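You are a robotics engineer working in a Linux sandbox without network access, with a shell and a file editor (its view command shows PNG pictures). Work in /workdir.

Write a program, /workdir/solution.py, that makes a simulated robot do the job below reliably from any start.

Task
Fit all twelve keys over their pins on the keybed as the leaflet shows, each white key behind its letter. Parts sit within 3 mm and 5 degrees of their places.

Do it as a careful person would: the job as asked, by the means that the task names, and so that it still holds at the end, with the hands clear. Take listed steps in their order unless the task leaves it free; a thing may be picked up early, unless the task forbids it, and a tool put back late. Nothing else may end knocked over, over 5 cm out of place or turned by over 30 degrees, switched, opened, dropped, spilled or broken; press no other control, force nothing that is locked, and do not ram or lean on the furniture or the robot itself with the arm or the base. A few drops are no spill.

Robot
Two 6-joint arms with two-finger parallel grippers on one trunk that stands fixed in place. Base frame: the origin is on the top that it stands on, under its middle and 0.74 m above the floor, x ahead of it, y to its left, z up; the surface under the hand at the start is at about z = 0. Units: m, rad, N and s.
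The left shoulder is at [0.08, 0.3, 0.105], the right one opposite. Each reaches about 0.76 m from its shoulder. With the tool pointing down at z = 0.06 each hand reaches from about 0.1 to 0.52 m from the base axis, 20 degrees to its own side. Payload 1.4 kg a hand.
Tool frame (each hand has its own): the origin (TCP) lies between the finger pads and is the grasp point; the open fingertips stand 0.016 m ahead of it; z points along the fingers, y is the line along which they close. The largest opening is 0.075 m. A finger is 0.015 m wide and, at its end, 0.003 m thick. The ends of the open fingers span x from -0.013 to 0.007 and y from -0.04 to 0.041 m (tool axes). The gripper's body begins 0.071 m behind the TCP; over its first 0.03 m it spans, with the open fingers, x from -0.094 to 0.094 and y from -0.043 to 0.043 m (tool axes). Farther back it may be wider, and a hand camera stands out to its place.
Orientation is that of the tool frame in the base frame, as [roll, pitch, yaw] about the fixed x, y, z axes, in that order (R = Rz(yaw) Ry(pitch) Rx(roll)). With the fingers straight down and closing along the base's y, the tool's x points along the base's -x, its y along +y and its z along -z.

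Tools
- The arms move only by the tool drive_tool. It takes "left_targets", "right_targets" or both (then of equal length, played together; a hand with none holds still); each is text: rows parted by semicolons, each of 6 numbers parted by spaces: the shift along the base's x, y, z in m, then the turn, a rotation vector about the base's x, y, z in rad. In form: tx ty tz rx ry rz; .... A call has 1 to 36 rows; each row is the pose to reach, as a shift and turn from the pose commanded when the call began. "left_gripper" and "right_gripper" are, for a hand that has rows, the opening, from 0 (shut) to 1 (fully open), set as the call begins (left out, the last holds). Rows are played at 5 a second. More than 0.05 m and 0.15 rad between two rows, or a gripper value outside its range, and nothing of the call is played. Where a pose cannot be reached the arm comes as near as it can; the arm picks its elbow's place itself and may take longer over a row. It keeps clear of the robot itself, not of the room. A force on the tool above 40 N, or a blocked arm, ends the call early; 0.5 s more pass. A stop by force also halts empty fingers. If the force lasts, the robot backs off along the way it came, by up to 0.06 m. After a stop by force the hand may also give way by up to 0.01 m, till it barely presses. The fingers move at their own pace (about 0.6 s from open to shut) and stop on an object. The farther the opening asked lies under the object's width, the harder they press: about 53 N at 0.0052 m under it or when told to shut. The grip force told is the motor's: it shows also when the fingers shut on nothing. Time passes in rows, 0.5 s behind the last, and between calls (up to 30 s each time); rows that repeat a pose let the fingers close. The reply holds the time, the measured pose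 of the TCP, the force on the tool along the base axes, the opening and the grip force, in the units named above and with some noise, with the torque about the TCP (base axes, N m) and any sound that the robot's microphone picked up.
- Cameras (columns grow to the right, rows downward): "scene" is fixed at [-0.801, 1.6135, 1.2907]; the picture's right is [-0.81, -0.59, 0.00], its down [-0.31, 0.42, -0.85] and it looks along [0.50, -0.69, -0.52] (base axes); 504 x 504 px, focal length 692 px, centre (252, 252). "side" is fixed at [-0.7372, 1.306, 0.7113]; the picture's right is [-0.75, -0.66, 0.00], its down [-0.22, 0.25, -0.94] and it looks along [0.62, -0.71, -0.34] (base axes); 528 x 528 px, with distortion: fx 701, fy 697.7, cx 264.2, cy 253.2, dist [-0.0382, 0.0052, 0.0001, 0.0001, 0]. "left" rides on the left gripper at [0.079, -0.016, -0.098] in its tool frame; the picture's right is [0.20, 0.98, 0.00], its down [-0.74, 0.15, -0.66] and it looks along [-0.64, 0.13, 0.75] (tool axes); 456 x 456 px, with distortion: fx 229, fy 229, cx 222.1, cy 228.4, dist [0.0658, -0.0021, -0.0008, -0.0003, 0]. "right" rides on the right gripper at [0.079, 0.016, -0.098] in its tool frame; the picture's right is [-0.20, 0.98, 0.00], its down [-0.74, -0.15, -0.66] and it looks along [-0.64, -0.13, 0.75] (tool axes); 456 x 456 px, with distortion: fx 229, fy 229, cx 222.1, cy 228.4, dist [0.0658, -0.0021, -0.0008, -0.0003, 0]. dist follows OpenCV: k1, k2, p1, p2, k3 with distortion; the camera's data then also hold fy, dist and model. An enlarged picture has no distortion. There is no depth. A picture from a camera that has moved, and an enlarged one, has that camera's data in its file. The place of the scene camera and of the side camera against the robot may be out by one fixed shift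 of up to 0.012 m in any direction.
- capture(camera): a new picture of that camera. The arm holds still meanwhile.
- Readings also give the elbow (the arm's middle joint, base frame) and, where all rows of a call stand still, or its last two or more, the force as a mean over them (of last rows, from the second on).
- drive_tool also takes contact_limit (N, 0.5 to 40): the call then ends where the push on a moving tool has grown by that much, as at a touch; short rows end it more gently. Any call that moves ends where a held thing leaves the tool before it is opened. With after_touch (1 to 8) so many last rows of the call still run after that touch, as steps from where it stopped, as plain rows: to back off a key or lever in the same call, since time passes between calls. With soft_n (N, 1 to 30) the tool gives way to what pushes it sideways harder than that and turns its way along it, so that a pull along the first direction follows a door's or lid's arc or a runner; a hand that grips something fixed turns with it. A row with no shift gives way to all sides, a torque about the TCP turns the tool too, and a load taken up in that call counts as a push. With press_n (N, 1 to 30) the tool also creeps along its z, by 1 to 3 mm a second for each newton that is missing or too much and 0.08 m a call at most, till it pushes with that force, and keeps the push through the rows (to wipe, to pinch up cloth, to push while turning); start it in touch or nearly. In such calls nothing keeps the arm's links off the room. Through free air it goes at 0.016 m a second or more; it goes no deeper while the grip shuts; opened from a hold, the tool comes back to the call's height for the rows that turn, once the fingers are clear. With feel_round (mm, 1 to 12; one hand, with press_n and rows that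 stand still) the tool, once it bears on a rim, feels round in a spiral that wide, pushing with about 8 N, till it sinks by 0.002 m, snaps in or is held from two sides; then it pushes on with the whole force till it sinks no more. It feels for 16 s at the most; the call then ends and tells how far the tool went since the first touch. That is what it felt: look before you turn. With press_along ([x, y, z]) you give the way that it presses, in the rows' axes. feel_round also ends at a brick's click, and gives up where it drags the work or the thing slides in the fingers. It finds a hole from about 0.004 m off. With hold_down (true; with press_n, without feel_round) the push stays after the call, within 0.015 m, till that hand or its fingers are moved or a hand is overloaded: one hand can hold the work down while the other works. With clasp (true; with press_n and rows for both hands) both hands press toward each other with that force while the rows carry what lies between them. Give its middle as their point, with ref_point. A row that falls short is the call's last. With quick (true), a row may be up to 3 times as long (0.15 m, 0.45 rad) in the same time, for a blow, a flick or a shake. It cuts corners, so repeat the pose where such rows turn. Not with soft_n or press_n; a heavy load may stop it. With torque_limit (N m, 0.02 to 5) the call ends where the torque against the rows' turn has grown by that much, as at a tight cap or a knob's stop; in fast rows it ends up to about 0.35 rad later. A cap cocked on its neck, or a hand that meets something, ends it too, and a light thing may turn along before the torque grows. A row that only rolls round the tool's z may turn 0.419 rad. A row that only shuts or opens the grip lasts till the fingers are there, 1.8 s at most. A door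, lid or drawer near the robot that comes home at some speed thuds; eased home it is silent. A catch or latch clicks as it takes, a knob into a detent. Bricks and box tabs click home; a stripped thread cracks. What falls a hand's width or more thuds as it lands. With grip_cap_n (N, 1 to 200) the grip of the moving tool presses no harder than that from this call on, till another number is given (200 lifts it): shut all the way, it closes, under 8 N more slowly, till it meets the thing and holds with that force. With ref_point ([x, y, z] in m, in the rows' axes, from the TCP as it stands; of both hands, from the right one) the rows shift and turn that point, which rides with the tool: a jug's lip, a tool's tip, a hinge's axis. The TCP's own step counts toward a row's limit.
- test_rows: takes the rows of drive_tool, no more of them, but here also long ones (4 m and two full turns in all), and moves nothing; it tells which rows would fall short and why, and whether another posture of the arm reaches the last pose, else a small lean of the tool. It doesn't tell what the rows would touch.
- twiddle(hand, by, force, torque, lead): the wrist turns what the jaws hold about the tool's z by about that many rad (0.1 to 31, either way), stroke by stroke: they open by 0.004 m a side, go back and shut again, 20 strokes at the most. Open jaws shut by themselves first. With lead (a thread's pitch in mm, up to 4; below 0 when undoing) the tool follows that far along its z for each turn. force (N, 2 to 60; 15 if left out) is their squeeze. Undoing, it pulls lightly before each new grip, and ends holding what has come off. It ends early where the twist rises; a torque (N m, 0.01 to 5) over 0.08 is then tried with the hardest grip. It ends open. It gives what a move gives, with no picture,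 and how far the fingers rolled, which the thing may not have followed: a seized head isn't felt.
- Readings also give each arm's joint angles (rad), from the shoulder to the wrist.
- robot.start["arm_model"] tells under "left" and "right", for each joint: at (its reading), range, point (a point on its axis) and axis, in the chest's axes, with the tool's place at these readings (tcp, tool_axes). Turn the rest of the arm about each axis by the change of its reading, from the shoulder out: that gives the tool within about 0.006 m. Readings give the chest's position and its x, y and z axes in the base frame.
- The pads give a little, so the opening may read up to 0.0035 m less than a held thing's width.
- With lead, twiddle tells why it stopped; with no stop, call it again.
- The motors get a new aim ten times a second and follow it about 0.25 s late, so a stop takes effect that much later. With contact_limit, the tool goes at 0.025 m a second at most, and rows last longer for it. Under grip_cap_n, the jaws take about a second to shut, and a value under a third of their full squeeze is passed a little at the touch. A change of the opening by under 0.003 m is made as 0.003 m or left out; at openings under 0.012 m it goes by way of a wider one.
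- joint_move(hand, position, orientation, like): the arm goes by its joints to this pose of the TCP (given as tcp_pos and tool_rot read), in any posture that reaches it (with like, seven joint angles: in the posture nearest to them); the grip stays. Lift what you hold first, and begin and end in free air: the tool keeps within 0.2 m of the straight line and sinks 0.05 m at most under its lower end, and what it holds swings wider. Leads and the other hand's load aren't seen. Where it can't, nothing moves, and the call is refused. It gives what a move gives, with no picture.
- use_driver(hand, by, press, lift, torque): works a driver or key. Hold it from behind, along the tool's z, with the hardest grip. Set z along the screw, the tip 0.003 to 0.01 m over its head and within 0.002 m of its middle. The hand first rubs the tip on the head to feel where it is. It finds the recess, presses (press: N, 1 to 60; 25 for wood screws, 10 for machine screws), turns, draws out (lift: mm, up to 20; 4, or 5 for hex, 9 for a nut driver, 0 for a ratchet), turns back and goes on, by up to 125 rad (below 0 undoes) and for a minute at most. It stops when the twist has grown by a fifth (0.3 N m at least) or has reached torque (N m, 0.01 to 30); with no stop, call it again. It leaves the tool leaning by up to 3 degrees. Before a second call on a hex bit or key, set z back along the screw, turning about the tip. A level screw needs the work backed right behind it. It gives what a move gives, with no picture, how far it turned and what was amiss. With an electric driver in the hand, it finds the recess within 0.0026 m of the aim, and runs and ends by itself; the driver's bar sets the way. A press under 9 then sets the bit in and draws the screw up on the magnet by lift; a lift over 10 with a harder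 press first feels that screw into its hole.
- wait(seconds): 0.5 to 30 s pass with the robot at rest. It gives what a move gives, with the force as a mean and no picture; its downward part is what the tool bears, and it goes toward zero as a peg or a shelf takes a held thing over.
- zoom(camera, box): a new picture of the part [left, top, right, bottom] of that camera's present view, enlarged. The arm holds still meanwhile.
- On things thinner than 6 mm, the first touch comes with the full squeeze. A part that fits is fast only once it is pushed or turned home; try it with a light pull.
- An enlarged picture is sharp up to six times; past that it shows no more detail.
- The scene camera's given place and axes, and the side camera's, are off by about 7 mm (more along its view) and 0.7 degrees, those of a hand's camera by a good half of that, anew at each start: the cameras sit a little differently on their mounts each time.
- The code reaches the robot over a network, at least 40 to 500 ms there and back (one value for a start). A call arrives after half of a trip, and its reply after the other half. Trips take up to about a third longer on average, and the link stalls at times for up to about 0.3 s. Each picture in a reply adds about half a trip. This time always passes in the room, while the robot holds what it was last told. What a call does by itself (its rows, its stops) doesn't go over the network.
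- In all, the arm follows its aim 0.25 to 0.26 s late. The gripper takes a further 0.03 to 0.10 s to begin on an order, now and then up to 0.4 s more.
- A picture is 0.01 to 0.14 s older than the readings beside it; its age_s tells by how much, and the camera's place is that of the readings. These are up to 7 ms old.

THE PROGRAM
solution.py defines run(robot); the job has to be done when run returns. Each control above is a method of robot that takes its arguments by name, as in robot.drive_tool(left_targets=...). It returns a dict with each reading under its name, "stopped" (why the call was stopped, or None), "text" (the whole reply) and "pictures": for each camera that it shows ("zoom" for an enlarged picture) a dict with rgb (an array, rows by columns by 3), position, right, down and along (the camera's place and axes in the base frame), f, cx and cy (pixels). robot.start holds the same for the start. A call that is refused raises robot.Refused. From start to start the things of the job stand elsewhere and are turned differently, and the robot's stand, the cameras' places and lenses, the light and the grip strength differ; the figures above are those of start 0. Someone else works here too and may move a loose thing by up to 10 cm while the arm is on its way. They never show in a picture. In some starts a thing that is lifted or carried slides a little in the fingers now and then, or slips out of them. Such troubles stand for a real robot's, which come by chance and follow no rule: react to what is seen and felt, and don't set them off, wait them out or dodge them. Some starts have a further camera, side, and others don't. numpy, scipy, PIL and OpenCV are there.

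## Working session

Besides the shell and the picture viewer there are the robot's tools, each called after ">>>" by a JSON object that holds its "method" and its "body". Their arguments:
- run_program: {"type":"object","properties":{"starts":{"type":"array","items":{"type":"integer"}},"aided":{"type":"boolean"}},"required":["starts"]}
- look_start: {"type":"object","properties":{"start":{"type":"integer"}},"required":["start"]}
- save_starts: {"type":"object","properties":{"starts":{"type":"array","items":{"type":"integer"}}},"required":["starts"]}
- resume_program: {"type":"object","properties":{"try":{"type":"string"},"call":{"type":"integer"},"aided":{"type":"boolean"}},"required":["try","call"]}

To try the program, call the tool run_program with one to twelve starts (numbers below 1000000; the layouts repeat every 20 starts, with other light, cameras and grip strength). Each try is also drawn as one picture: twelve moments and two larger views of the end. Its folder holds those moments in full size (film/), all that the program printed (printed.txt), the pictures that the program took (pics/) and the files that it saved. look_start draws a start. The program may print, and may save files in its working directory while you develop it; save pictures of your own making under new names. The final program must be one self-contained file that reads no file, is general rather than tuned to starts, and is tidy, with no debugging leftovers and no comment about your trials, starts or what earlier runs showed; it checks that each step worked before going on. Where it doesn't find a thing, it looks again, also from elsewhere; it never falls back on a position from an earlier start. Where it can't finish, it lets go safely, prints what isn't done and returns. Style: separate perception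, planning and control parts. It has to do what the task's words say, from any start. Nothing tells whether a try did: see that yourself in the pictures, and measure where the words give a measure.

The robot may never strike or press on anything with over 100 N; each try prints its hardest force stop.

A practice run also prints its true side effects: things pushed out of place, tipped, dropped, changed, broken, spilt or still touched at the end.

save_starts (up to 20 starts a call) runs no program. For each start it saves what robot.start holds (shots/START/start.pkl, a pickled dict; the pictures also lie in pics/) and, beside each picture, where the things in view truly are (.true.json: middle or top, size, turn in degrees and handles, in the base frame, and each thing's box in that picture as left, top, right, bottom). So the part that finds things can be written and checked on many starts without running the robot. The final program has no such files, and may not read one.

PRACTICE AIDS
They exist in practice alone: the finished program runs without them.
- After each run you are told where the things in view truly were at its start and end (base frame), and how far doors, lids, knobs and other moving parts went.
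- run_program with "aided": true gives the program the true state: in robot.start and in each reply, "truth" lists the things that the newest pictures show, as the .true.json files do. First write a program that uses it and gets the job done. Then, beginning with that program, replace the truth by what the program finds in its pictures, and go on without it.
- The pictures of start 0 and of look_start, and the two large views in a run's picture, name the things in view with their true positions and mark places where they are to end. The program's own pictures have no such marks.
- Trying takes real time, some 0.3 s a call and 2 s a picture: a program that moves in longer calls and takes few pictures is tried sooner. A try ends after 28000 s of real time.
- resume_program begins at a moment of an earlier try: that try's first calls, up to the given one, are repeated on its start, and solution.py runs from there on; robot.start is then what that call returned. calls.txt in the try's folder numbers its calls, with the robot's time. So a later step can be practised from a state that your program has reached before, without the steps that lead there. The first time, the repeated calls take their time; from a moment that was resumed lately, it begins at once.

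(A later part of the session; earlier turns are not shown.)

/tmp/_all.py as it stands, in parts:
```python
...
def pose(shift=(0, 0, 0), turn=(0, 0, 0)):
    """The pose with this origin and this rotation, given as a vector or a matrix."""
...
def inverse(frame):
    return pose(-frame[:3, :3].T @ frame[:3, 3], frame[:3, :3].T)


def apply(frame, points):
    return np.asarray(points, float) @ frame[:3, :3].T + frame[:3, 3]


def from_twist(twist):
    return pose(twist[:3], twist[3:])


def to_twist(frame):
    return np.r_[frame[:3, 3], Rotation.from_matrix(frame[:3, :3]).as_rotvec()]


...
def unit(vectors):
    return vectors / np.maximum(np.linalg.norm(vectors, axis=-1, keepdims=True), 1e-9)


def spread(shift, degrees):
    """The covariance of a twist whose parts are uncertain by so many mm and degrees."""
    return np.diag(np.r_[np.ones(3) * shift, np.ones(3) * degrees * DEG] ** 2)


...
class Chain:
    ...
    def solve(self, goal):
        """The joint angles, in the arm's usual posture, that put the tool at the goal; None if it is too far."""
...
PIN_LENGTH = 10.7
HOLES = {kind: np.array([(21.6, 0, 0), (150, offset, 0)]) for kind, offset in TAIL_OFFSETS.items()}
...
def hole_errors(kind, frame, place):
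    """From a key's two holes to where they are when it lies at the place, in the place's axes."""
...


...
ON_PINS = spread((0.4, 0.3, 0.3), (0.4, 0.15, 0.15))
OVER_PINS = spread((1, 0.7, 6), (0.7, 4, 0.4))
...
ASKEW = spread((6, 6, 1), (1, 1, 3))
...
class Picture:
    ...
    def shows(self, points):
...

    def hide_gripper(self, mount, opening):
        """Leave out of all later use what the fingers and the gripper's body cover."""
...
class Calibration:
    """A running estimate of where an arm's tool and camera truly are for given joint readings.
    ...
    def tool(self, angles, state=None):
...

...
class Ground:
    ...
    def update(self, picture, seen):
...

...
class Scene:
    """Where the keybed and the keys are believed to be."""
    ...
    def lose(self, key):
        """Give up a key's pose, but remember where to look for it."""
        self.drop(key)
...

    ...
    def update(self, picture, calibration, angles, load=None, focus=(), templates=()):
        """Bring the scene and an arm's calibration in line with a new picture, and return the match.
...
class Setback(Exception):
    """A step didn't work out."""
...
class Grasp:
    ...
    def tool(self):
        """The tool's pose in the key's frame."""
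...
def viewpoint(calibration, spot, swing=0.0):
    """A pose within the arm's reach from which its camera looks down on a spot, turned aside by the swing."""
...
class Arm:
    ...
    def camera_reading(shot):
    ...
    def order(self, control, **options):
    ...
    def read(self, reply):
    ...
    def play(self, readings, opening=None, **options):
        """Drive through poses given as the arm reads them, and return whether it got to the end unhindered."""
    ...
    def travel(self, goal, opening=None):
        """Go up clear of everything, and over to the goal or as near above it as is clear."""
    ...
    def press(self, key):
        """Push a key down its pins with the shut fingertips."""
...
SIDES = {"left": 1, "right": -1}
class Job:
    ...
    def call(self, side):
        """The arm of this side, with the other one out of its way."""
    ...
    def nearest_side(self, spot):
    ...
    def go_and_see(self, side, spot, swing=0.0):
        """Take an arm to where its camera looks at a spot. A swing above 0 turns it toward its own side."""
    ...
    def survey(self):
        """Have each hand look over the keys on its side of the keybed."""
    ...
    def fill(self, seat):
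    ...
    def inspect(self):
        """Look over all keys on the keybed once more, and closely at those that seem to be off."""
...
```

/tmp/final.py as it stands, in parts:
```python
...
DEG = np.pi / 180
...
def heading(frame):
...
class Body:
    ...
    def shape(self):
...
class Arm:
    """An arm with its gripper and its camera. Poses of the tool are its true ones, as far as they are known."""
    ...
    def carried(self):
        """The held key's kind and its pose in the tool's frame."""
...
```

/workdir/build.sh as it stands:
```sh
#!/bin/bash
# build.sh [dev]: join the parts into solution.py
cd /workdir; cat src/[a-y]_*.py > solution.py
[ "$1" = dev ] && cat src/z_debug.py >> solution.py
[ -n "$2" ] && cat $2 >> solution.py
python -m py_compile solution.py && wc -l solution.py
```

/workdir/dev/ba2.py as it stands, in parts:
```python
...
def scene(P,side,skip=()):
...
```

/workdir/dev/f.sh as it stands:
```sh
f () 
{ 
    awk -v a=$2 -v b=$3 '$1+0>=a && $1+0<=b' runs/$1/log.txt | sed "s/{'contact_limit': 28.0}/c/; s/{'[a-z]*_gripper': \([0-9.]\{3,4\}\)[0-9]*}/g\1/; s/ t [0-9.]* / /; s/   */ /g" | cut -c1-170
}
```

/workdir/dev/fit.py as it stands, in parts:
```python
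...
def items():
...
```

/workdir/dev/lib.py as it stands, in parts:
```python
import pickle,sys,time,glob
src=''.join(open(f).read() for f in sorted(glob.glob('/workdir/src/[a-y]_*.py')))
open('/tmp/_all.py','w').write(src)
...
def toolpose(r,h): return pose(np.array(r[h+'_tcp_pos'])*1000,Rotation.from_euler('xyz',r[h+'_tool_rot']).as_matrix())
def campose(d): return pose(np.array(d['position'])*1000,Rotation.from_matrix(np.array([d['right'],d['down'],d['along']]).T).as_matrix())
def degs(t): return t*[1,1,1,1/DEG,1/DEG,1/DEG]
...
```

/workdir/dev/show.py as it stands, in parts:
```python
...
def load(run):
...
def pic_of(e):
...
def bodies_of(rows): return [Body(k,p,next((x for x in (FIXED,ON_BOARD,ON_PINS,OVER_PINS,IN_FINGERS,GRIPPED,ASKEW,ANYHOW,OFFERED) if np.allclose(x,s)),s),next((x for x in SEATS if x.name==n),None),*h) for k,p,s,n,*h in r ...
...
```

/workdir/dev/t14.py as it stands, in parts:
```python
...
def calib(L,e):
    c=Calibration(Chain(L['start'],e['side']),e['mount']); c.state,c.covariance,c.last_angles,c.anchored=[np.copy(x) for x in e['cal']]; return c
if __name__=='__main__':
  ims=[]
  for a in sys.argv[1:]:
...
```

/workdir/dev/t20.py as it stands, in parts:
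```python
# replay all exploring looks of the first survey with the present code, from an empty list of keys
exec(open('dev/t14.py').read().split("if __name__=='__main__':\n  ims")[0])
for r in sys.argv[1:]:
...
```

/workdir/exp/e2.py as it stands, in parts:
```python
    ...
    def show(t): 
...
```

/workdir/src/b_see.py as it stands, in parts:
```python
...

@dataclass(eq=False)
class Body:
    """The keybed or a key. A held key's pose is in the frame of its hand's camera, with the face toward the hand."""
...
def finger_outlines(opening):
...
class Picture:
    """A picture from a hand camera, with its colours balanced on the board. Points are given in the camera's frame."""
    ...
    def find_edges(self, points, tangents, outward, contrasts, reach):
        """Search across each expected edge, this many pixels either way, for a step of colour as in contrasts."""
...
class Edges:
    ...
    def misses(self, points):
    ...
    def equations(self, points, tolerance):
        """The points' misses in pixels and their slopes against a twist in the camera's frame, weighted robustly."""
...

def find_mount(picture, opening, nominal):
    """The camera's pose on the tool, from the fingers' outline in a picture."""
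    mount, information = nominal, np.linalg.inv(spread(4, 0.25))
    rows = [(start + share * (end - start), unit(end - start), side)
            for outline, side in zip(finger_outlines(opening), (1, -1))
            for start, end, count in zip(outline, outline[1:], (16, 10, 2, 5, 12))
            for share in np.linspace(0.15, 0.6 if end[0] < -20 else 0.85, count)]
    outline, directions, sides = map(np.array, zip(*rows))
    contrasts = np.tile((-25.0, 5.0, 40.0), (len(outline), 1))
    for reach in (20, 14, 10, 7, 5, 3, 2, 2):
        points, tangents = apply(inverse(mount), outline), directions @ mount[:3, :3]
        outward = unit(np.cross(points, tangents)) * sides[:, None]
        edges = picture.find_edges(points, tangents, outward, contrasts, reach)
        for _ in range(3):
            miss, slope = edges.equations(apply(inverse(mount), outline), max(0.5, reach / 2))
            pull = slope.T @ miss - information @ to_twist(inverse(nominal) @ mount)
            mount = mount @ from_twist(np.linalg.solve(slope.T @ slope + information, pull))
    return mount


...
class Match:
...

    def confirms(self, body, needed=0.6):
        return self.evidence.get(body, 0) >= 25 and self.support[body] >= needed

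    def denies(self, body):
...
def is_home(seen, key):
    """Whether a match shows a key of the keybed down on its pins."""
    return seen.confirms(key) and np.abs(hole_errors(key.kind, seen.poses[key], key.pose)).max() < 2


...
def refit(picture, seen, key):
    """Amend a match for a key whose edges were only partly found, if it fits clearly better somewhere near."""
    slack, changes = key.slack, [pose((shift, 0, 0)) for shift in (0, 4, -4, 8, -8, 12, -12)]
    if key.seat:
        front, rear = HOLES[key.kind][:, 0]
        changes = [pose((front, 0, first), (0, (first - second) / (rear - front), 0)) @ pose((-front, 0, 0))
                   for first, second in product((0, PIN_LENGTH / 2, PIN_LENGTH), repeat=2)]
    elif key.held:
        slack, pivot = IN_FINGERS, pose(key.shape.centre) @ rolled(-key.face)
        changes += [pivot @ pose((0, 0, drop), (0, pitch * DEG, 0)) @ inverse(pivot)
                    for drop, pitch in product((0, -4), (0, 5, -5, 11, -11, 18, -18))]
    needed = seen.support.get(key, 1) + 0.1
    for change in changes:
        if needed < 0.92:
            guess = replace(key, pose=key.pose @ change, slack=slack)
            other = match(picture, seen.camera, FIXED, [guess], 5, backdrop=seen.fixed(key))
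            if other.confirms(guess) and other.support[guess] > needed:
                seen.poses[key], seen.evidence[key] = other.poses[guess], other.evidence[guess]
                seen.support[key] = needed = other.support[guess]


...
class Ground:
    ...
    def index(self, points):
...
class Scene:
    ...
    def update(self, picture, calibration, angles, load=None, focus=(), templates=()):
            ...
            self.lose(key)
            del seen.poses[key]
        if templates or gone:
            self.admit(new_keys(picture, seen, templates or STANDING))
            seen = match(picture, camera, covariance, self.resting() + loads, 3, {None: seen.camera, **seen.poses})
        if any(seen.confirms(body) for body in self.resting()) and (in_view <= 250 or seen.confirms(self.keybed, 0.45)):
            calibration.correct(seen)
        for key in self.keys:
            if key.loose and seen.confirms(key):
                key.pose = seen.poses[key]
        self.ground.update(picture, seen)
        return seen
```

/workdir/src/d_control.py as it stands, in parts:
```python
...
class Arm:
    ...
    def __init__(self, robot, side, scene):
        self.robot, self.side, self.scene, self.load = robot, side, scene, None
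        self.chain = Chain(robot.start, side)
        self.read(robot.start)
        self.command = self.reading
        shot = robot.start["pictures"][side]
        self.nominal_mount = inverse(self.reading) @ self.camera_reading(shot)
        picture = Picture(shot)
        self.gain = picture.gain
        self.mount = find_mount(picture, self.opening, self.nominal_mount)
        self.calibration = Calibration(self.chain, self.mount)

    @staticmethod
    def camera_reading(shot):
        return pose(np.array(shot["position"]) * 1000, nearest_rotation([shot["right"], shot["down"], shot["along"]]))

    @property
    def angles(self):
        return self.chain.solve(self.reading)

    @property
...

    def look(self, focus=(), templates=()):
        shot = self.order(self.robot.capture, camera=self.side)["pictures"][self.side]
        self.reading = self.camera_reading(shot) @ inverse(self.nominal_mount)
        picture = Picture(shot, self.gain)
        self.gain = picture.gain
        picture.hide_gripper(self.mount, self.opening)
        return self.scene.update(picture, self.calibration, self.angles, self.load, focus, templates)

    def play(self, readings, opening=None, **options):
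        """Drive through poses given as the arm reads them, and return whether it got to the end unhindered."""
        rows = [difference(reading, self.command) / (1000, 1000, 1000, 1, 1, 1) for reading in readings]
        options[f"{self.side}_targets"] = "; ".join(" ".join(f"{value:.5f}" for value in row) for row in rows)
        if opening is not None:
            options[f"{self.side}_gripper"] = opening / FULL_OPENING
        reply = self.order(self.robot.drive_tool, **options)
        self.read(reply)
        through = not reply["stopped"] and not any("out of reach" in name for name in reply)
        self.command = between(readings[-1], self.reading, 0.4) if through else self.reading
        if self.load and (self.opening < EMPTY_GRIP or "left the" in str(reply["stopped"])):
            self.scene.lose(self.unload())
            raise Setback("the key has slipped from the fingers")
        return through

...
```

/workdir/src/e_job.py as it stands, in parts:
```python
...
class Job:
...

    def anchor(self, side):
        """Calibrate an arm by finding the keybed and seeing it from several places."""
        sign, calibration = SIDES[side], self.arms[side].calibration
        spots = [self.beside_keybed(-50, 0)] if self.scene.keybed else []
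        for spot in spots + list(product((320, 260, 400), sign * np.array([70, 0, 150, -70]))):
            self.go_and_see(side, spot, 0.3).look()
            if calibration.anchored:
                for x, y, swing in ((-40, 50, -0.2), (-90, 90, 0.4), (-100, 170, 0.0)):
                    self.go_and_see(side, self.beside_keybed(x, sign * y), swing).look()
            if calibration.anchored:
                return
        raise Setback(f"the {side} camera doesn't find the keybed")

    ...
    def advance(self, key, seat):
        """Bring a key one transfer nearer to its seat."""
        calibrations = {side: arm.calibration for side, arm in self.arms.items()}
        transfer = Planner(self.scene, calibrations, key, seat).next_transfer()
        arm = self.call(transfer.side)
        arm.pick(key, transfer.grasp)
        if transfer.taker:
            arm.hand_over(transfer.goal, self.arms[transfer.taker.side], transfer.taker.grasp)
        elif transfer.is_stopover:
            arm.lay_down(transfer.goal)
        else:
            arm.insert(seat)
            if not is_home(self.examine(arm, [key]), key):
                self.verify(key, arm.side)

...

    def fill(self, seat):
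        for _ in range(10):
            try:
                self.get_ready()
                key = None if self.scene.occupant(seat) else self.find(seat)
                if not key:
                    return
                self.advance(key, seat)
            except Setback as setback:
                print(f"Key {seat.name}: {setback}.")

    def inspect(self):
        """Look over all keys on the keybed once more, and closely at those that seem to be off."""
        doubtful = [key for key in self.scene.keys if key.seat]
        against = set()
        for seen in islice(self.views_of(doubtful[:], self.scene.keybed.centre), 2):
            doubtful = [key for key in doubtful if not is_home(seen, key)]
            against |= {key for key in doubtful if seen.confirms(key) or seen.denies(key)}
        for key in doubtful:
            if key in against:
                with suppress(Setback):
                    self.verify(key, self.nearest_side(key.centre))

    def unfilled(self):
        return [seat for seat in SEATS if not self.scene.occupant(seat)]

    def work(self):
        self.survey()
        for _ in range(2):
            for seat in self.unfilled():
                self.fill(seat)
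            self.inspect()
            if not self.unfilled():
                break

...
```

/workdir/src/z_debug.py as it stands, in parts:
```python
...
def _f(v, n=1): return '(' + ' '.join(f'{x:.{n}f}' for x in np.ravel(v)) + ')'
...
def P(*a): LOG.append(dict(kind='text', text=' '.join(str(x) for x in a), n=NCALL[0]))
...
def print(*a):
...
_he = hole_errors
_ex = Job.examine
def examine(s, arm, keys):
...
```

```bash
cd /workdir; python dev/stats.py 016_start13 016_start6 016_start23 016_start22 016_start40 2>&1 | cut -c1-250; python - <<'EOF'
B='src/b_see.py'
s=open(B).read()
a=s.index('def find_mount('); b=s.index('@dataclass\nclass Match')
s=s[:a]+'''def fit_mount(picture, opening, nominal, mount):
    """Move the camera on the tool till the fingers' outline lies on the picture's; tell what share of it does."""
    information = np.linalg.inv(spread(6, 0.25))
    rows = [(start + share * (end - start), unit(end - start), side)
            for outline, side in zip(finger_outlines(opening), (1, -1))
            for start, end, count in zip(outline, outline[1:], (16, 10, 2, 5, 12))
            for share in np.linspace(0.15, 0.6 if end[0] < -20 else 0.85, count)]
    outline, directions, sides = map(np.array, zip(*rows))
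    contrasts = np.tile((-25.0, 5.0, 40.0), (len(outline), 1))
    for reach in (20, 14, 10, 7, 5, 3, 2, 2):
        points, tangents = apply(inverse(mount), outline), directions @ mount[:3, :3]
        outward = unit(np.cross(points, tangents)) * sides[:, None]
        edges = picture.find_edges(points, tangents, outward, contrasts, reach)
        for _ in range(3):
            miss, slope = edges.equations(apply(inverse(mount), outline), max(0.5, reach / 2))
            pull = slope.T @ miss - information @ to_twist(inverse(nominal) @ mount)
            mount = mount @ from_twist(np.linalg.solve(slope.T @ slope + information, pull))
    hits = np.abs(edges.misses(apply(inverse(mount), outline))) < 0.8
    return mount, min(hits[sides == side].mean() for side in (1, -1))


def find_mount(picture, opening, nominal):
    """The camera's pose on the tool that fits a picture of the open fingers best, and how well it does."""
    starts = [nominal @ pose(shift) for shift in product((0, -6, 6), (0, -6, 6), (0, -9, 9))]
    return max((fit_mount(picture, opening, nominal, start) for start in starts), key=lambda fit: fit[1])


'''+s[b:]
open(B,'w').write(s)
EOF
cat > dev/t24.py <<'EOF'
exec(open('dev/show.py').read().split("if __name__")[0])
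import os
R=[]
Ss=[(d,pickle.load(open(f'shots/{d}/start.pkl','rb'))) for d in sorted(os.listdir('shots'),key=int)]+[(r,load(r)['start']) for r in ('016_start25','016_start22','016_start23','016_start40','015_start24','015_start21','015_start20')]
for d,S in Ss:
    out=''
    for h in ('left','right'):
        shot=S['pictures'][h]; nom=inverse(toolpose(S,h))@campose(shot); p=Picture(shot); op=S[h+'_opening']*1000
        m0,q0=fit_mount(p,op,nom,nom); t=time.time(); m,q=find_mount(p,op,nom); tw=degs(to_twist(inverse(nom)@m)); R.append(np.r_[tw,q,q0,np.linalg.norm(m[:3,3]-m0[:3,3])])
        if q<.8 or R[-1][-1]>.3: print(d,h,tw.round(1),'%.2f %.2f %.1f'%tuple(R[-1][6:]),'%.1fs'%(time.time()-t))
R=np.array(R); print(R.mean(0),R.std(0),np.sort(R[:,6])[:20])
EOF
python dev/t24.py
```

```text
keybed 20 55 [0.37 0.46 0.81] [(0.36, 'start40', '350'), (0.38, 'start23', '272'), (0.38, 'start6', '111')]
keybed 50 49 [0.75 0.79 0.96] [(0.75, 'start13', '328'), (0.75, 'start6', '355'), (0.79, 'start13', '234')]
keybed 100 87 [0.67 0.79 0.97] [(0.38, 'start23', '368'), (0.72, 'start13', '159'), (0.75, 'start13', '166')]
keybed 200 132 [0.76 0.85 0.98] [(0.66, 'start13', '263'), (0.73, 'start40', '427'), (0.82, 'start23', '102')]
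keybed 400 415 [0.83 0.9  0.97] [(0.81, 'start40', '373'), (0.82, 'start22', '397'), (0.82, 'start40', '423')]
pick best False 43 [(0.99, 'start13', '106'), (0.99, 'start13', '131'), (0.99, 'start13', '157'), (0.99, 'start13', '179'), (0.99, 'start13', '205'), (0.99, 'start13', '35'), (0.99, 'start13', '62'), (0.99, 'start13', '81')]
pick best True 30 [(0.89, 'start40', '316'), (0.94, 'start13', '251'), (0.95, 'start6', '265'), (0.96, 'start40', '247'), (0.96, 'start40', '297'), (0.99, 'start13', '226'), (0.99, 'start13', '278'), (0.99, 'start13', '303')]
held (False, 'pick') 43 [0.97 0.98 0.98 0.99]
held (False, 'INSERT') 198 [0.86 0.88 0.98 0.99]
held (False, 'LAY_DOWN') 8 [0.86 0.88 0.94 0.99]
held (True, 'pick') 30 [0.98 0.98 0.98 0.98]
held (True, 'INSERT') 155 [0.74 0.88 0.93 0.98]
held (True, 'LAY_DOWN') 5 [0.98 0.98 0.98 0.98]
holes None [-0.31  0.07  0.32 -0.32  0.08  0.27] [0.41 0.29 1.27 0.41 0.36 1.21] [('start13', '277'), ('start13', '360'), ('start13', '360'), ('start13', '360'), ('start13', '360'), ('start13', '360'), ('start13', '360'), ('start13', '360'), ('start1
0 left [ 3.3  0.1 -6.8  0.1  0.1  0.1] 0.69 0.69 0.0 0.7s
1 right [ 0.8  3.  -0.9  0.2  0.   0.1] 0.71 0.71 0.0 0.9s
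2 left [-1.5 -2.2 -6.5 -0.   0.1  0.2] 0.78 0.78 0.0 0.8s
2 right [ 0.5  2.9  1.1  0.1 -0.  -0. ] 0.53 0.53 0.0 0.6s
3 left [-2.5 -0.7 -3.9  0.1 -0.1 -0.1] 0.73 0.73 0.0 1.1s
3 right [-0.7  4.4  6.5 -0.1  0.  -0.1] 0.62 0.62 0.0 1.0s
4 left [-2.9  2.2  4.7 -0.1  0.   0.2] 0.69 0.69 0.0 0.9s
4 right [ 1.7 -5.6  2.6  0.  -0.1 -0.3] 0.73 0.73 0.0 0.8s
5 left [ 0.1 -0.2  2.3  0.   0.1  0.3] 0.67 0.67 0.0 0.8s
5 right [-0.7  0.6  1.7 -0.1  0.1  0.2] 0.56 0.56 0.0 1.0s
6 left [ 1.1 -0.3 -4.4 -0.  -0.   0. ] 0.64 0.64 0.0 0.9s
6 right [ 0.8  1.3 -0.4  0.1  0.   0. ] 0.58 0.58 0.0 0.8s
7 left [ 2.5 -2.3  1.6  0.1 -0.2 -0.5] 0.71 0.71 0.0 0.7s
7 right [-2.7  0.3 -7.6  0.   0.   0.1] 0.62 0.62 0.0 0.5s
8 left [-1.9 -0.4 -6.4  0.1 -0.  -0. ] 0.69 0.69 0.0 0.5s
8 right [2.3 0.4 5.6 0.  0.1 0. ] 0.58 0.58 0.0 0.5s
9 left [ 0.3 -2.3  6.4 -0.1 -0.1 -0.1] 0.71 0.71 0.0 0.5s
9 right [-0.9  1.8 -2.7  0.1  0.   0. ] 0.58 0.58 0.0 0.8s
10 left [ 3.7 -3.2 -4.2  0.   0.2  0.4] 0.64 0.64 0.0 0.7s
10 right [ 2.4 -1.7  7.  -0.1  0.1  0.1] 0.51 0.51 0.0 1.0s
11 left [ 1.4 -4.3 -8.9  0.2 -0.1 -0.2] 0.73 0.73 0.0 1.0s
11 right [ 1.2 -0.7  0.7  0.   0.1  0.1] 0.49 0.49 0.0 0.8s
12 left [-0.9  0.2  4.4  0.   0.1  0.2] 0.62 0.62 0.0 0.6s
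12 right [-1.3 -0.5 -3.4  0.  -0.  -0.2] 0.58 0.58 0.0 1.0s
13 right [ 1.7  0.8 -0.4 -0.   0.  -0. ] 0.58 0.58 0.0 0.8s
14 left [ 1.  -2.  11.  -0.  -0.1 -0.1] 0.71 0.71 0.0 1.0s
14 right [-2.8  6.5 -4.  -0.1 -0.1 -0.1] 0.64 0.64 0.0 1.0s
15 left [-1.9 -0.7  2.8  0.1 -0.  -0. ] 0.69 0.69 0.0 0.8s
15 right [-3.  -0.5  1.9  0.  -0.1 -0.1] 0.64 0.64 0.0 0.8s
16 left [ 1.2  0.2 -0.8  0.   0.1  0.2] 0.69 0.69 0.0 0.5s
16 right [ 1.6 -0.8  3.4 -0.1  0.1  0.1] 0.71 0.71 0.0 0.5s
17 left [-0.1 -0.8 -2.9 -0.1  0.1  0.2] 0.64 0.64 0.0 1.0s
17 right [ 1.6 -0.5 -6.2  0.1  0.1  0.2] 0.64 0.64 0.0 1.0s
18 right [ 0.3  0.5 -0.9 -0.  -0.  -0.1] 0.71 0.71 0.0 0.6s
19 left [-1.  -4.2  1.9  0.   0.   0.1] 0.71 0.71 0.0 1.0s
19 right [ 0.5 -1.8 -0.2  0.1 -0.1 -0.2] 0.58 0.58 0.0 1.0s
100 left [-3.2 -3.3 -4.3  0.  -0.1 -0.2] 0.71 0.71 0.0 1.0s
101 left [1.  0.5 2.3 0.1 0.1 0.3] 0.76 0.76 0.0 0.8s
101 right [-0.9  3.5 -8.2 -0.1 -0.1 -0.4] 0.69 0.69 0.0 1.0s
102 left [ 3.7 -3.   2.5  0.1  0.1  0.1] 0.69 0.69 0.0 1.0s
104 left [-3.  -0.   1.4  0.1 -0.   0. ] 0.62 0.62 0.0 0.5s
104 right [-0.4 -4.   1.2  0.1  0.  -0.1] 0.73 0.73 0.0 0.5s
105 left [ 1.2 -1.1  0.6  0.2 -0.1 -0.1] 0.64 0.64 0.0 0.4s
105 right [ 0.7 -0.   4.8  0.   0.1  0. ] 0.56 0.51 0.2 0.9s
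106 left [ 1.6 -0.5  2.1  0.1 -0.  -0.1] 0.73 0.73 0.0 0.9s
106 right [-2.6 -0.1  6.5  0.   0.1  0.4] 0.69 0.69 0.0 1.0s
107 left [-0.5 -1.6 -8.6  0.2 -0.1 -0.2] 0.71 0.71 0.0 0.8s
107 right [-2.5 -2.8 -1.8  0.1 -0.1 -0.1] 0.64 0.64 0.0 0.5s
108 left [ 0.5 -0.3 -5.8  0.   0.1  0.1] 0.71 0.71 0.0 0.8s
108 right [-0.8  0.8  3.7 -0.   0.  -0. ] 0.60 0.60 0.0 0.6s
109 left [ 0.   1.4 -3.   0.1 -0.1 -0.2] 0.78 0.78 0.0 0.6s
109 right [-2.8 -3.4 -4.7  0.  -0.   0. ] 0.58 0.58 0.0 0.7s
110 left [ 3.   2.5 -0.7 -0.  -0.  -0. ] 0.76 0.76 0.0 0.5s
110 right [ 2.  -2.3 -1.9 -0.  -0.1 -0.3] 0.60 0.60 0.0 0.5s
111 left [-2.1  5.   0.4  0.  -0.1 -0.1] 0.73 0.73 0.0 0.5s
111 right [-1.8 -0.4  0.3  0.1 -0.  -0.1] 0.62 0.62 0.0 0.5s
112 left [ 1.2 -0.9 -4.3  0.   0.   0.1] 0.73 0.73 0.0 0.5s
112 right [-2.7 -1.8  3.7  0.1 -0.1 -0.2] 0.60 0.60 0.0 0.7s
113 right [ 1.   6.5  1.5 -0.1 -0.  -0.1] 0.62 0.62 0.0 0.5s
114 right [ 1.4  1.6 -3.8  0.   0.1  0.1] 0.62 0.62 0.0 0.6s
115 left [-0.4 -1.6 -2.8  0.2 -0.  -0.1] 0.73 0.73 0.0 0.5s
115 right [ 2.7  6.2  6.6  0.1 -0.1 -0.2] 0.60 0.60 0.0 0.6s
116 left [-2.1  1.2  0.8  0.  -0.1 -0.1] 0.76 0.76 0.0 0.6s
116 right [ 1.7 -3.1  3.5  0.  -0.1 -0.4] 0.62 0.62 0.0 0.7s
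117 left [-0.5 -0.2  3.5 -0.   0.1  0.3] 0.60 0.60 0.0 0.7s
117 right [ 0.1  0.4 -2.3 -0.   0.   0.1] 0.58 0.58 0.0 0.7s
118 right [ 5.7  1.3  2.5 -0.   0.   0. ] 0.76 0.73 0.2 0.6s
119 left [0.6 3.1 6.5 0.2 0.  0.1] 0.76 0.76 0.0 0.7s
119 right [ 3.4  1.1 -2.5  0.  -0.  -0.2] 0.56 0.56 0.0 0.7s
016_start25 left [-2.1  0.1 -1.2  0.   0.1  0.2] 0.69 0.69 0.0 0.8s
016_start25 right [ 1.2  5.6 12.5  0.1 -0.  -0.2] 0.67 0.67 0.0 0.5s
016_start22 right [-1.8  1.1  2.2  0.  -0.  -0.1] 0.60 0.60 0.0 0.5s
016_start23 left [-0.5 -0.7 -2.4  0.   0.   0.1] 0.67 0.67 0.0 0.5s
016_start23 right [-1.7 -3.3  6.   0.1 -0.1 -0.1] 0.62 0.62 0.0 0.6s
016_start40 left [ 2.  -0.9  0.4  0.2 -0.1 -0.2] 0.67 0.67 0.0 0.7s
015_start24 left [ 1.1  1.4 -0.1  0.   0.1  0.3] 0.71 0.71 0.0 0.6s
015_start24 right [-0.7  3.4  2.3  0.  -0.  -0.1] 0.56 0.56 0.0 0.7s
015_start21 left [ 4.7  1.6 12.6  0.1  0.1  0.3] 0.78 0.78 0.0 0.6s
015_start21 right [ 1.7  1.  -0.7  0.1  0.1  0.1] 0.71 0.71 0.0 0.7s
015_start20 left [ 0.1 -2.7  3.1  0.1 -0.1 -0.1] 0.71 0.71 0.0 0.7s
[ 0.16 -0.28  0.6   0.05 -0.01 -0.02  0.69  0.69  0.  ] [2.15 2.55 4.74 0.08 0.08 0.18 0.1  0.1  0.03] [0.49 0.51 0.53 0.56 0.56 0.56 0.56 0.58 0.58 0.58 0.58 0.58 0.58 0.58 0.58 0.6  0.6  0.6  0.6  0.6 ]
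```

```bash
cd /workdir; cat > dev/t25.py <<'EOF'
exec(open('dev/show.py').read().split("if __name__")[0])
import os
rng=np.random.default_rng(0); bad=[]; E=[]
for d in sorted(os.listdir('shots'),key=int):
    S=pickle.load(open(f'shots/{d}/start.pkl','rb'))
    for h in ('left','right'):
        shot=S['pictures'][h]; nom=inverse(toolpose(S,h))@campose(shot); p=Picture(shot); op=S[h+'_opening']*1000
        m0,q0=fit_mount(p,op,nom,nom)
        n2=nom.copy(); n2[:3,3]=apply(m0,rng.choice([-1,1],3)*(7,8,17))
        fits=[fit_mount(p,op,n2,n2@pose(s)) for s in product((0,-6,6),(0,-6,6),(0,-9,9))]
        e=[np.linalg.norm(m[:3,3]-m0[:3,3]) for m,q in fits]; bad+=[q for (m,q),x in zip(fits,e) if x>2]
        E.append((e[int(np.argmax([q for m,q in fits]))],np.mean(np.array(e)<2)))
print(np.sort(np.array(E)[:,0])[-6:],np.sort(np.array(E)[:,1])[:6],np.sort(bad)[-10:],len(bad))
EOF
python dev/t25.py; source dev/f.sh; f 016_start13 270 282 | grep -v drive;  f 016_start13 356 361 | grep -v drive
```

```text
[0.38 0.4  0.4  0.42 0.51 0.59] [0.04 0.04 0.04 0.04 0.04 0.04] [0.36 0.36 0.36 0.36 0.36 0.38 0.38 0.4  0.4  0.4 ] 1452
 270 look l 1.5s (-0.3 0.2 0.5 -0.0 0.0 -0.1) ke:727/0.96 *bl:47/0.94 hand (-53.0 -0.3 -30.4 0.2 8.8 0.1)
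 270 at (-1.6 0.3 14.0) (-1.6 0.1 13.6)
 272 look l 1.6s (0.1 0.0 0.4 -0.1 -0.0 -0.0) ke:734/0.97 *bl:51/0.98 hand (-53.0 -0.2 -30.4 0.2 8.8 0.0)
 272 at (1.0 -1.2 16.8) (1.0 -1.3 17.2)
 274 look l 1.5s (-0.4 -0.2 0.3 -0.0 0.0 -0.2) ke:693/0.99 *bl:38/0.74 hand (-52.9 -0.3 -30.4 0.1 8.8 0.1)
 274 at (-0.3 -0.6 1.0) (-0.3 -0.8 1.2)
 274 RELEASE left 8.0
 277 look l 1.5s (0.2 0.3 0.5 0.1 -0.0 0.0) ke:795/0.98 bl:65/0.92 
 277 holes off D# (-0.48 0.29 1.78) (-0.50 0.16 0.09) 65/91%
 277 FILL F sharp
 277 PLAN 0.1s right face 0 station 45 bite 10.0 pitch 20 play 20 
 278 PICK right black(415 -153 16) 
 278 REACH_ROUND right black(415 -153 16) 
 280 look r 1.1s (1.8 -0.6 0.6 -0.1 0.1 -0.1) ke:161/0.99 bl:112/0.99 
 282 look r 1.1s (0.3 -0.3 -1.2 0.1 0.1 -0.0) ke:74/0.97 bl:110/0.99 
 357 look l 2.3s (2.4 1.1 0.3 0.2 0.1 -0.0) ke:743/0.93 A:36/0.97 C:65/0.97 bl:83/0.94 E:32/0.91 G:49/0.94 bl:50/0.89 B:46/0.97 D:48/0.98 bl:47/0.96 F:48/0.95 bl:70/0.95 
 357 holes off A (-0.39 0.09 0.42) (-0.39 0.04 1.12) 36/97%
 357 holes off C (-0.02 0.54 1.22) (-0.01 0.12 0.73) 65/97%
 357 holes off C# (0.64 -0.18 0.33) (0.64 -0.23 -0.33) 83/94%
 357 holes off E (-0.63 0.53 1.20) (-0.62 0.63 0.80) 32/91%
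 357 holes off G (-0.40 0.02 0.82) (-0.40 -0.12 1.09) 49/94%
 357 holes off D# (-0.64 0.05 1.05) (-0.65 -0.07 1.46) 50/89%
 357 holes off B (-0.87 0.07 0.36) (-0.88 -0.06 1.37) 46/97%
 357 holes off D (0.04 0.67 0.85) (0.04 0.66 0.80) 48/97%
 357 holes off G# (0.28 -0.31 -0.13) (0.28 -0.43 -0.03) 47/95%
 357 holes off F (-0.67 0.37 1.08) (-0.68 0.57 0.88) 48/94%
 357 holes off F# (0.26 0.30 -0.31) (0.26 0.35 0.23) 70/95%
 357 holes off A# (-0.34 -0.01 0.44) (-0.34 -0.02 0.54) 29/87%
 357 GO_AND_SEE right (384 69 18) -0.5
 360 look r 1.9s (3.5 -1.6 -2.9 0.3 0.9 -0.1) ke:673/0.97 A:41/0.95 C:40/0.97 bl:45/0.95 E:47/0.98 G:41/0.92 bl:33/0.90 B:76/0.98 D:31/0.94 bl:53/0.96 F:26/0.94 bl:60/0.8
 360 holes off A (-0.75 0.11 -1.49) (-0.76 -0.08 -3.43) 41/94%
 360 holes off C (-0.88 0.07 -0.32) (-0.89 0.11 -1.93) 40/97%
 360 holes off C# (-0.46 0.29 -1.47) (-0.47 0.44 -2.74) 45/95%
 360 holes off E (-1.37 0.01 -0.75) (-1.38 0.07 -2.60) 47/97%
 360 holes off G (-0.91 -0.21 -1.52) (-0.92 -0.23 -3.06) 41/92%
 360 holes off D# (-0.29 0.29 -1.31) (-0.32 0.40 -3.30) 33/90%
 360 holes off B (-0.04 0.54 -3.32) (-0.03 0.89 -4.94) 76/98%
 360 holes off D (-0.70 0.06 -0.17) (-0.71 0.14 -2.25) 31/93%
 360 holes off G# (-0.38 0.29 -2.35) (-0.40 0.27 -3.95) 53/95%
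 360 holes off F (-1.33 -0.00 -1.03) (-1.34 0.12 -2.76) 26/93%
 360 holes off F# (-0.37 0.50 -1.89) (-0.39 0.74 -3.50) 60/85%
 360 holes off A# (-0.34 0.15 -3.82) (-0.34 0.09 -4.52) 43/97%
 360 FINISH 
 361 PRINT All twelve keys are fitted.
```

```bash
cd /workdir; cat > dev/ed.py <<'EOF'
A,B,C,D,E,Z=['/workdir/src/'+n+'.py' for n in 'a_base b_see c_plan d_control e_job z_debug'.split()]
def sub(path, old, new, count=1):
    s=open(path).read(); assert s.count(old)>=1, (path, old); open(path,'w').write(s.replace(old,new,count))
def span(path, a, b, new):
    s=open(path).read(); i=s.index(a); j=s.index(b,i); open(path,'w').write(s[:i]+new+s[j:])
EOF
python - <<'EOF'
exec(open('/workdir/dev/ed.py').read())
sub(B,"""        front, rear = HOLES[key.kind][:, 0]
        changes = [""","""        slack, (front, rear) = OVER_PINS, HOLES[key.kind][:, 0]
        changes = [""")
sub(B,"""    def confirms(self, body, needed=0.6):
        return self.evidence.get(body, 0) >= 25 and self.support[body] >= needed
""","""    def shows(self, body):
        return self.evidence.get(body, 0) >= 25

    def confirms(self, body, needed=0.6):
        return self.shows(body) and self.support[body] >= needed
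""")
sub(B,"return seen.confirms(key) and np.abs(hole_errors","return seen.confirms(key, 0.7) and np.abs(hole_errors")
sub(B,"            if key.loose and seen.confirms(key):\n","            if key.loose and (seen.confirms(key, 0.4) if key in focus else seen.confirms(key, 0.85)):\n")
span(E,"            if not is_home(self.examine","    def fill(",'''            if not is_home(arm.look([key]), key):
                self.verify(key)

    def views_of(self, keys, spot):
        """Matches of keys on the keybed, as one hand after the other sees them from aside."""
        for swing, side in product((-0.5, 0.1), SIDES):
            yield self.go_and_see(side, spot, swing).look(keys)

    def verify(self, key, may_press=True):
        """Look closely at a key that may not be home. Press it if it is just high; count it as loose if it is off."""
        views = []
        for seen in self.views_of([key], key.centre):
            if is_home(seen, key):
                return
            if seen.shows(key):
                views.append(seen)
        if not views:
            raise Setback("the key can't be seen")
        seen = max(views, key=lambda seen: seen.support[key])
        errors = np.abs(hole_errors(key.kind, seen.poses[key], key.pose))
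        if may_press and seen.confirms(key) and (errors < (2, 2, PIN_LENGTH - 2)).all():
            self.call(self.nearest_side(key.centre)).press(key)
            return self.verify(key, False)
        key.pose, key.slack, key.seat = seen.poses[key], ASKEW, None
        if not seen.confirms(key, 0.8):
            self.scene.lose(key)
        raise Setback("the key doesn't sit on its pins")

''')
span(E,"    def inspect(","    def unfilled",'''    def inspect(self):
        """Look over all keys on the keybed once more, and closely at those that seem to be off."""
        keys = [key for key in self.scene.keys if key.seat]
        views = list(islice(self.views_of(keys, self.scene.keybed.centre), 2))
        for key in keys:
            verdicts = [is_home(seen, key) for seen in views if seen.shows(key)]
            if not verdicts or not all(verdicts):
                with suppress(Setback):
                    self.verify(key)

''')
span(D,"        picture = Picture(shot)\n","    @staticmethod",'''        self.gain = Picture(shot).gain
        self.mount, self.mount_fit = find_mount(Picture(shot), self.opening, self.nominal_mount)
        self.calibration = Calibration(self.chain, self.mount)

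''')
span(D,"    def look(","    def play(",'''    def capture(self):
        shot = self.order(self.robot.capture, camera=self.side)["pictures"][self.side]
        self.reading = self.camera_reading(shot) @ inverse(self.nominal_mount)
        picture = Picture(shot, self.gain)
        self.gain = picture.gain
        return picture

    def look(self, focus=(), templates=()):
        picture = self.capture()
        picture.hide_gripper(self.mount, self.opening)
        return self.scene.update(picture, self.calibration, self.angles, self.load, focus, templates)

    def look_at_fingers(self):
        """Try for a better estimate of the camera's place on the tool."""
        mount, fit = find_mount(self.capture(), self.opening, self.nominal_mount)
        if fit > self.mount_fit:
            self.mount, self.mount_fit, self.calibration = mount, fit, Calibration(self.chain, mount)

''')
sub(E,'''    def anchor(self, side):
''','''    def check_mounts(self):
        """Where the fingers' outline isn't clear in the first picture, see them against other backgrounds."""
        for (side, arm), spot in product(self.arms.items(), ((260, 200), (320, 100), (400, 300))):
            if arm.mount_fit < 0.45:
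                self.call(side).travel(viewpoint(arm.calibration, np.array(spot) * (1, SIDES[side])))
                arm.look_at_fingers()

    def anchor(self, side):
''')
sub(E,"        self.survey()\n","        self.check_mounts()\n        self.survey()\n")
span(Z,"_ex = Job.examine","_wl = ",'''_ih = is_home
def is_home(m, k):
    r = _ih(m, k)
    if k in m.support and (not r or sys._getframe(1).f_code.co_name != 'inspect'): e = _he(k.kind, m.poses[k], k.pose); P('    holes off', k.seat.name.replace(' sharp', '#'), _f(-e[0], 2), _f(-e[1], 2), '%d/%d%%' % (m.evidence[k], 100 * m.support[k]), '' if r else 'NOT HOME')
    return r
''')
EOF
cat > dev/t26.py <<'EOF'
# would a raised key be noticed? believed poses are lowered
exec(open('dev/t14.py').read().split("if __name__=='__main__':\n  ims")[0])
for a in sys.argv[1:]:
    r,n=a.split(':'); L=load(r); e=[x for x in L['log'] if x['kind']=='pic' and x['n']==int(n)][0]; p=pic_of(e)
    idx=e['focus']; out={}
    for case in ((0,0),(4,4),(4,0),(0,4),(10,0),(0,10)):
        res=''
        for i in (idx if case!=(0,0) else idx[:1]):
            B=bodies_of(e['prior']); sc=Scene(); sc.keybed=B[0]; sc.keys=B[1:]
            for b in B:
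                if b.seat: b.slack=ON_PINS
            k=B[i]; front,rear=HOLES[k.kind][:,0]; first,second=case
            k.pose=k.pose@inverse(pose((front,0,first),(0,(first-second)/(rear-front),0))@pose((-front,0,0)))
            F=[k] if case!=(0,0) else [B[j] for j in idx]
            m=sc.update(p,calib(L,e),e['angles'],None,F)
            for k in F: res+=' %s:%s%.2f'%(k.seat.name.replace(' sharp','#'),'?' if not m.shows(k) else 'H' if is_home(m,k) else '-',m.support.get(k,0))
        print(a,case,res)
EOF
python dev/t26.py 016_start13:357 016_start13:360 016_start13:277 016_start25:394 016_start25:397
```

```text
016_start13:357 (0, 0)  A:H0.97 C:H0.97 C#:H0.95 E:H0.88 G:H0.94 D#:H0.88 B:H0.97 D:H0.98 G#:H0.95 F:H0.95 F#:H0.95 A#:H0.88
016_start13:357 (4, 4)  A:-0.97 C:-0.97 C#:-0.98 E:-0.95 G:-0.98 D#:-0.92 B:-0.97 D:-0.98 G#:-0.93 F:-0.98 F#:-0.95 A#:-0.88
016_start13:357 (4, 0)  A:-0.97 C:H0.92 C#:H0.90 E:-0.95 G:-0.98 D#:-0.93 B:-0.97 D:H0.85 G#:-0.92 F:-0.98 F#:-0.95 A#:-0.87
016_start13:357 (0, 4)  A:-0.97 C:-0.97 C#:-0.98 E:-0.95 G:-0.98 D#:-0.90 B:-0.97 D:-0.98 G#:-0.96 F:-0.98 F#:-0.95 A#:-0.88
016_start13:357 (10, 0)  A:-0.97 C:-0.97 C#:-0.96 E:-0.95 G:-0.98 D#:-0.91 B:-0.97 D:-0.98 G#:-0.96 F:-0.95 F#:-0.95 A#:-0.87
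016_start13:357 (0, 10)  A:-0.92 C:-0.97 C#:-0.98 E:-0.94 G:-0.98 D#:-0.90 B:-0.97 D:-0.95 G#:-0.96 F:-0.98 F#:-0.95 A#:-0.88
016_start13:360 (0, 0)  A:H0.91 C:H0.97 C#:H0.95 E:H0.98 G:H0.97 D#:H0.95 B:H0.98 D:H0.95 G#:H0.96 F:?0.88 F#:H0.77 A#:H0.98
016_start13:360 (4, 4)  A:-0.95 C:-0.97 C#:-0.95 E:-0.98 G:-0.97 D#:-0.98 B:-0.98 D:-0.95 G#:-0.96 F:-0.94 F#:-0.86 A#:-0.98
016_start13:360 (4, 0)  A:-0.95 C:-0.97 C#:-0.97 E:-0.98 G:-0.97 D#:-0.95 B:-0.98 D:-0.95 G#:-0.96 F:-0.94 F#:-0.86 A#:-0.98
016_start13:360 (0, 4)  A:-0.95 C:-0.97 C#:-0.95 E:-0.98 G:-0.97 D#:-0.98 B:-0.98 D:-0.93 G#:-0.98 F:-0.96 F#:-0.86 A#:-0.98
016_start13:360 (10, 0)  A:-0.95 C:-0.97 C#:?0.88 E:-0.98 G:-0.97 D#:-0.94 B:-0.98 D:-0.93 G#:-0.96 F:-0.94 F#:-0.86 A#:-0.98
016_start13:360 (0, 10)  A:-0.95 C:-0.97 C#:-0.96 E:-0.98 G:-0.97 D#:-0.95 B:-0.98 D:-0.95 G#:-0.98 F:-0.96 F#:-0.86 A#:-0.98
016_start13:277 (0, 0)  D#:H0.92
016_start13:277 (4, 4)  D#:-0.92
016_start13:277 (4, 0)  D#:H0.93
016_start13:277 (0, 4)  D#:-0.92
016_start13:277 (10, 0)  D#:H0.97
016_start13:277 (0, 10)  D#:-0.92
016_start25:394 (0, 0)  B:-0.80
016_start25:394 (4, 4)  B:-0.77
016_start25:394 (4, 0)  B:-0.24
016_start25:394 (0, 4)  B:-0.79
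016_start25:394 (10, 0)  B:-0.37
016_start25:394 (0, 10)  B:-0.53
016_start25:397 (0, 0)  B:-0.11
016_start25:397 (4, 4)  B:-0.31
016_start25:397 (4, 0)  B:-0.26
016_start25:397 (0, 4)  B:-0.24
016_start25:397 (10, 0)  B:-0.25
016_start25:397 (0, 10)  B:-0.08
```

```bash
cd /workdir; for r in runs/01[3456]_*; do awk -v r=${r#runs/} '$2~/^(PICK|INSERT|LAY_DOWN|ALIGN)$/{ph=$2} $2=="PRINT" && $3!~/All|Stopping/{print r, ph, $0}' $r/log.txt; done | grep -v "016_start25\|015_start13\|015_start23" | cut -c1-130 | head -50; cat runs/016_start13/calls.txt | head -5; ls runs/016_start13
```

```text
013_start0 ALIGN  419 PRINT Key A sharp: no hand can bring key A sharp to its seat.
013_start0 ALIGN  419 PRINT Key A sharp: no hand can bring key A sharp to its seat.
013_start0 ALIGN  419 PRINT Key A sharp: no hand can bring key A sharp to its seat.
013_start0 ALIGN  419 PRINT Key A sharp: no hand can bring key A sharp to its seat.
013_start0 ALIGN  419 PRINT Key A sharp: no hand can bring key A sharp to its seat.
013_start1 ALIGN  396 PRINT Key A sharp doesn't sit right.
014_start13 PICK   75 PRINT gripped D (-4.9 -0.2 1.2 -4.9 0.7 1.3)
014_start13 ALIGN  136 PRINT CRASH RuntimeError("key E isn't to be found")
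014_start14 ALIGN  134 PRINT CRASH RuntimeError("key E isn't to be found")
014_start15 PICK   42 PRINT Key D: the key isn't where it was.
014_start15 PICK  138 PRINT Key G: the key has slipped from the fingers.
014_start15 PICK  142 PRINT CRASH RuntimeError('dropped')
014_start16 INSERT  281 PRINT slid black (-0.3 -0.0 -1.1 -0.3 0.2 -1.8)
014_start20    69 PRINT CRASH RuntimeError("key C isn't to be found")
014_start6 PICK   76 PRINT Key D: the key has slipped from the fingers.
014_start6 PICK   81 PRINT CRASH RuntimeError('dropped')
015_start15 INSERT  120 PRINT slid F (-1.8 0.6 1.6 -1.8 0.3 0.7)
015_start15 ALIGN  122 PRINT slid F (1.6 -0.7 -1.4 1.6 -0.1 -0.6)
015_start15 INSERT  146 PRINT slid G (0.1 0.5 -2.8 0.2 -0.2 -1.2)
015_start15 LAY_DOWN  255 PRINT slid black (-0.1 -0.3 -2.5 -0.1 -0.3 -3.3)
015_start18 PICK   46 PRINT Key D: the key isn't where it was.
015_start20 PICK   76 PRINT Key D: the key isn't where it was.
015_start20 PICK  103 PRINT Key D: the key isn't where it was.
015_start20 PICK  130 PRINT Key D: the key isn't where it was.
015_start20 PICK  162 PRINT gripped D (0.8 0.1 2.3 1.7 -0.3 17.2)
015_start21 ALIGN  265 PRINT Key D sharp doesn't sit right.
015_start21 INSERT  296 PRINT slid black (-4.6 -0.6 3.0 -3.9 -1.1 -7.5)
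015_start21 ALIGN  298 PRINT slid black (4.4 0.6 -4.0 5.1 0.9 6.8)
015_start22     9 PRINT CRASH IndexError('index 7 is out of bounds for axis 0 with size 6')
015_start24 PICK   88 PRINT Key E: the key isn't where it was.
015_start24 ALIGN  224 PRINT Key C sharp doesn't sit right.
015_start6 INSERT   35 PRINT slid C (-0.0 0.1 -3.2 -0.0 0.1 -3.1)
015_start6 ALIGN  243 PRINT Key C sharp doesn't sit right.
1 1.9 s drive_tool
2 5.5 s drive_tool
3 5.6 s capture
4 9.1 s drive_tool
5 9.2 s capture
calls.txt
film
film.png
log.pkl
log.txt
pics
printed.txt
solution.py
```

```bash
cd /workdir; cat > exp/e9.py <<'EOF'

# experiment: let go of keys at random moments of the carry, to practise the recovery
_play0 = Arm.play
RNG = [None]
def play(s, readings, opening=None, **o):
    RNG[0] = RNG[0] or np.random.default_rng(int(np.asarray(s.robot.start['pictures']['left']['rgb']).sum()))
    far = np.linalg.norm(readings[-1][:2, 3] - readings[0][:2, 3]) > 40
    if s.load and len(readings) > 3 and RNG[0].random() < (0.3 if far else 0.04):
        i = RNG[0].integers(1, len(readings) - 1)
        _play0(s, readings[:i], **o)
        key = s.load; f = s.tool @ s.carried[1]; print('DROP', key.kind, _f(apply(f, key.shape.centre), 0), 'yaw %.0f' % (heading(f) / DEG)); s.load = None
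        _play0(s, readings[i:i + 2], s.opening + 6); s.load = key
        return _play0(s, [s.command] * 4, 0)
    return _play0(s, readings, opening, **o)
Arm.play = play
EOF
./build.sh dev exp/e9.py; cat src/[a-y]_*.py > /tmp/final.py; python dev/undef.py /tmp/final.py
```

```text
1825 solution.py
unused {'white_key', 'run'}
unused methods []
```

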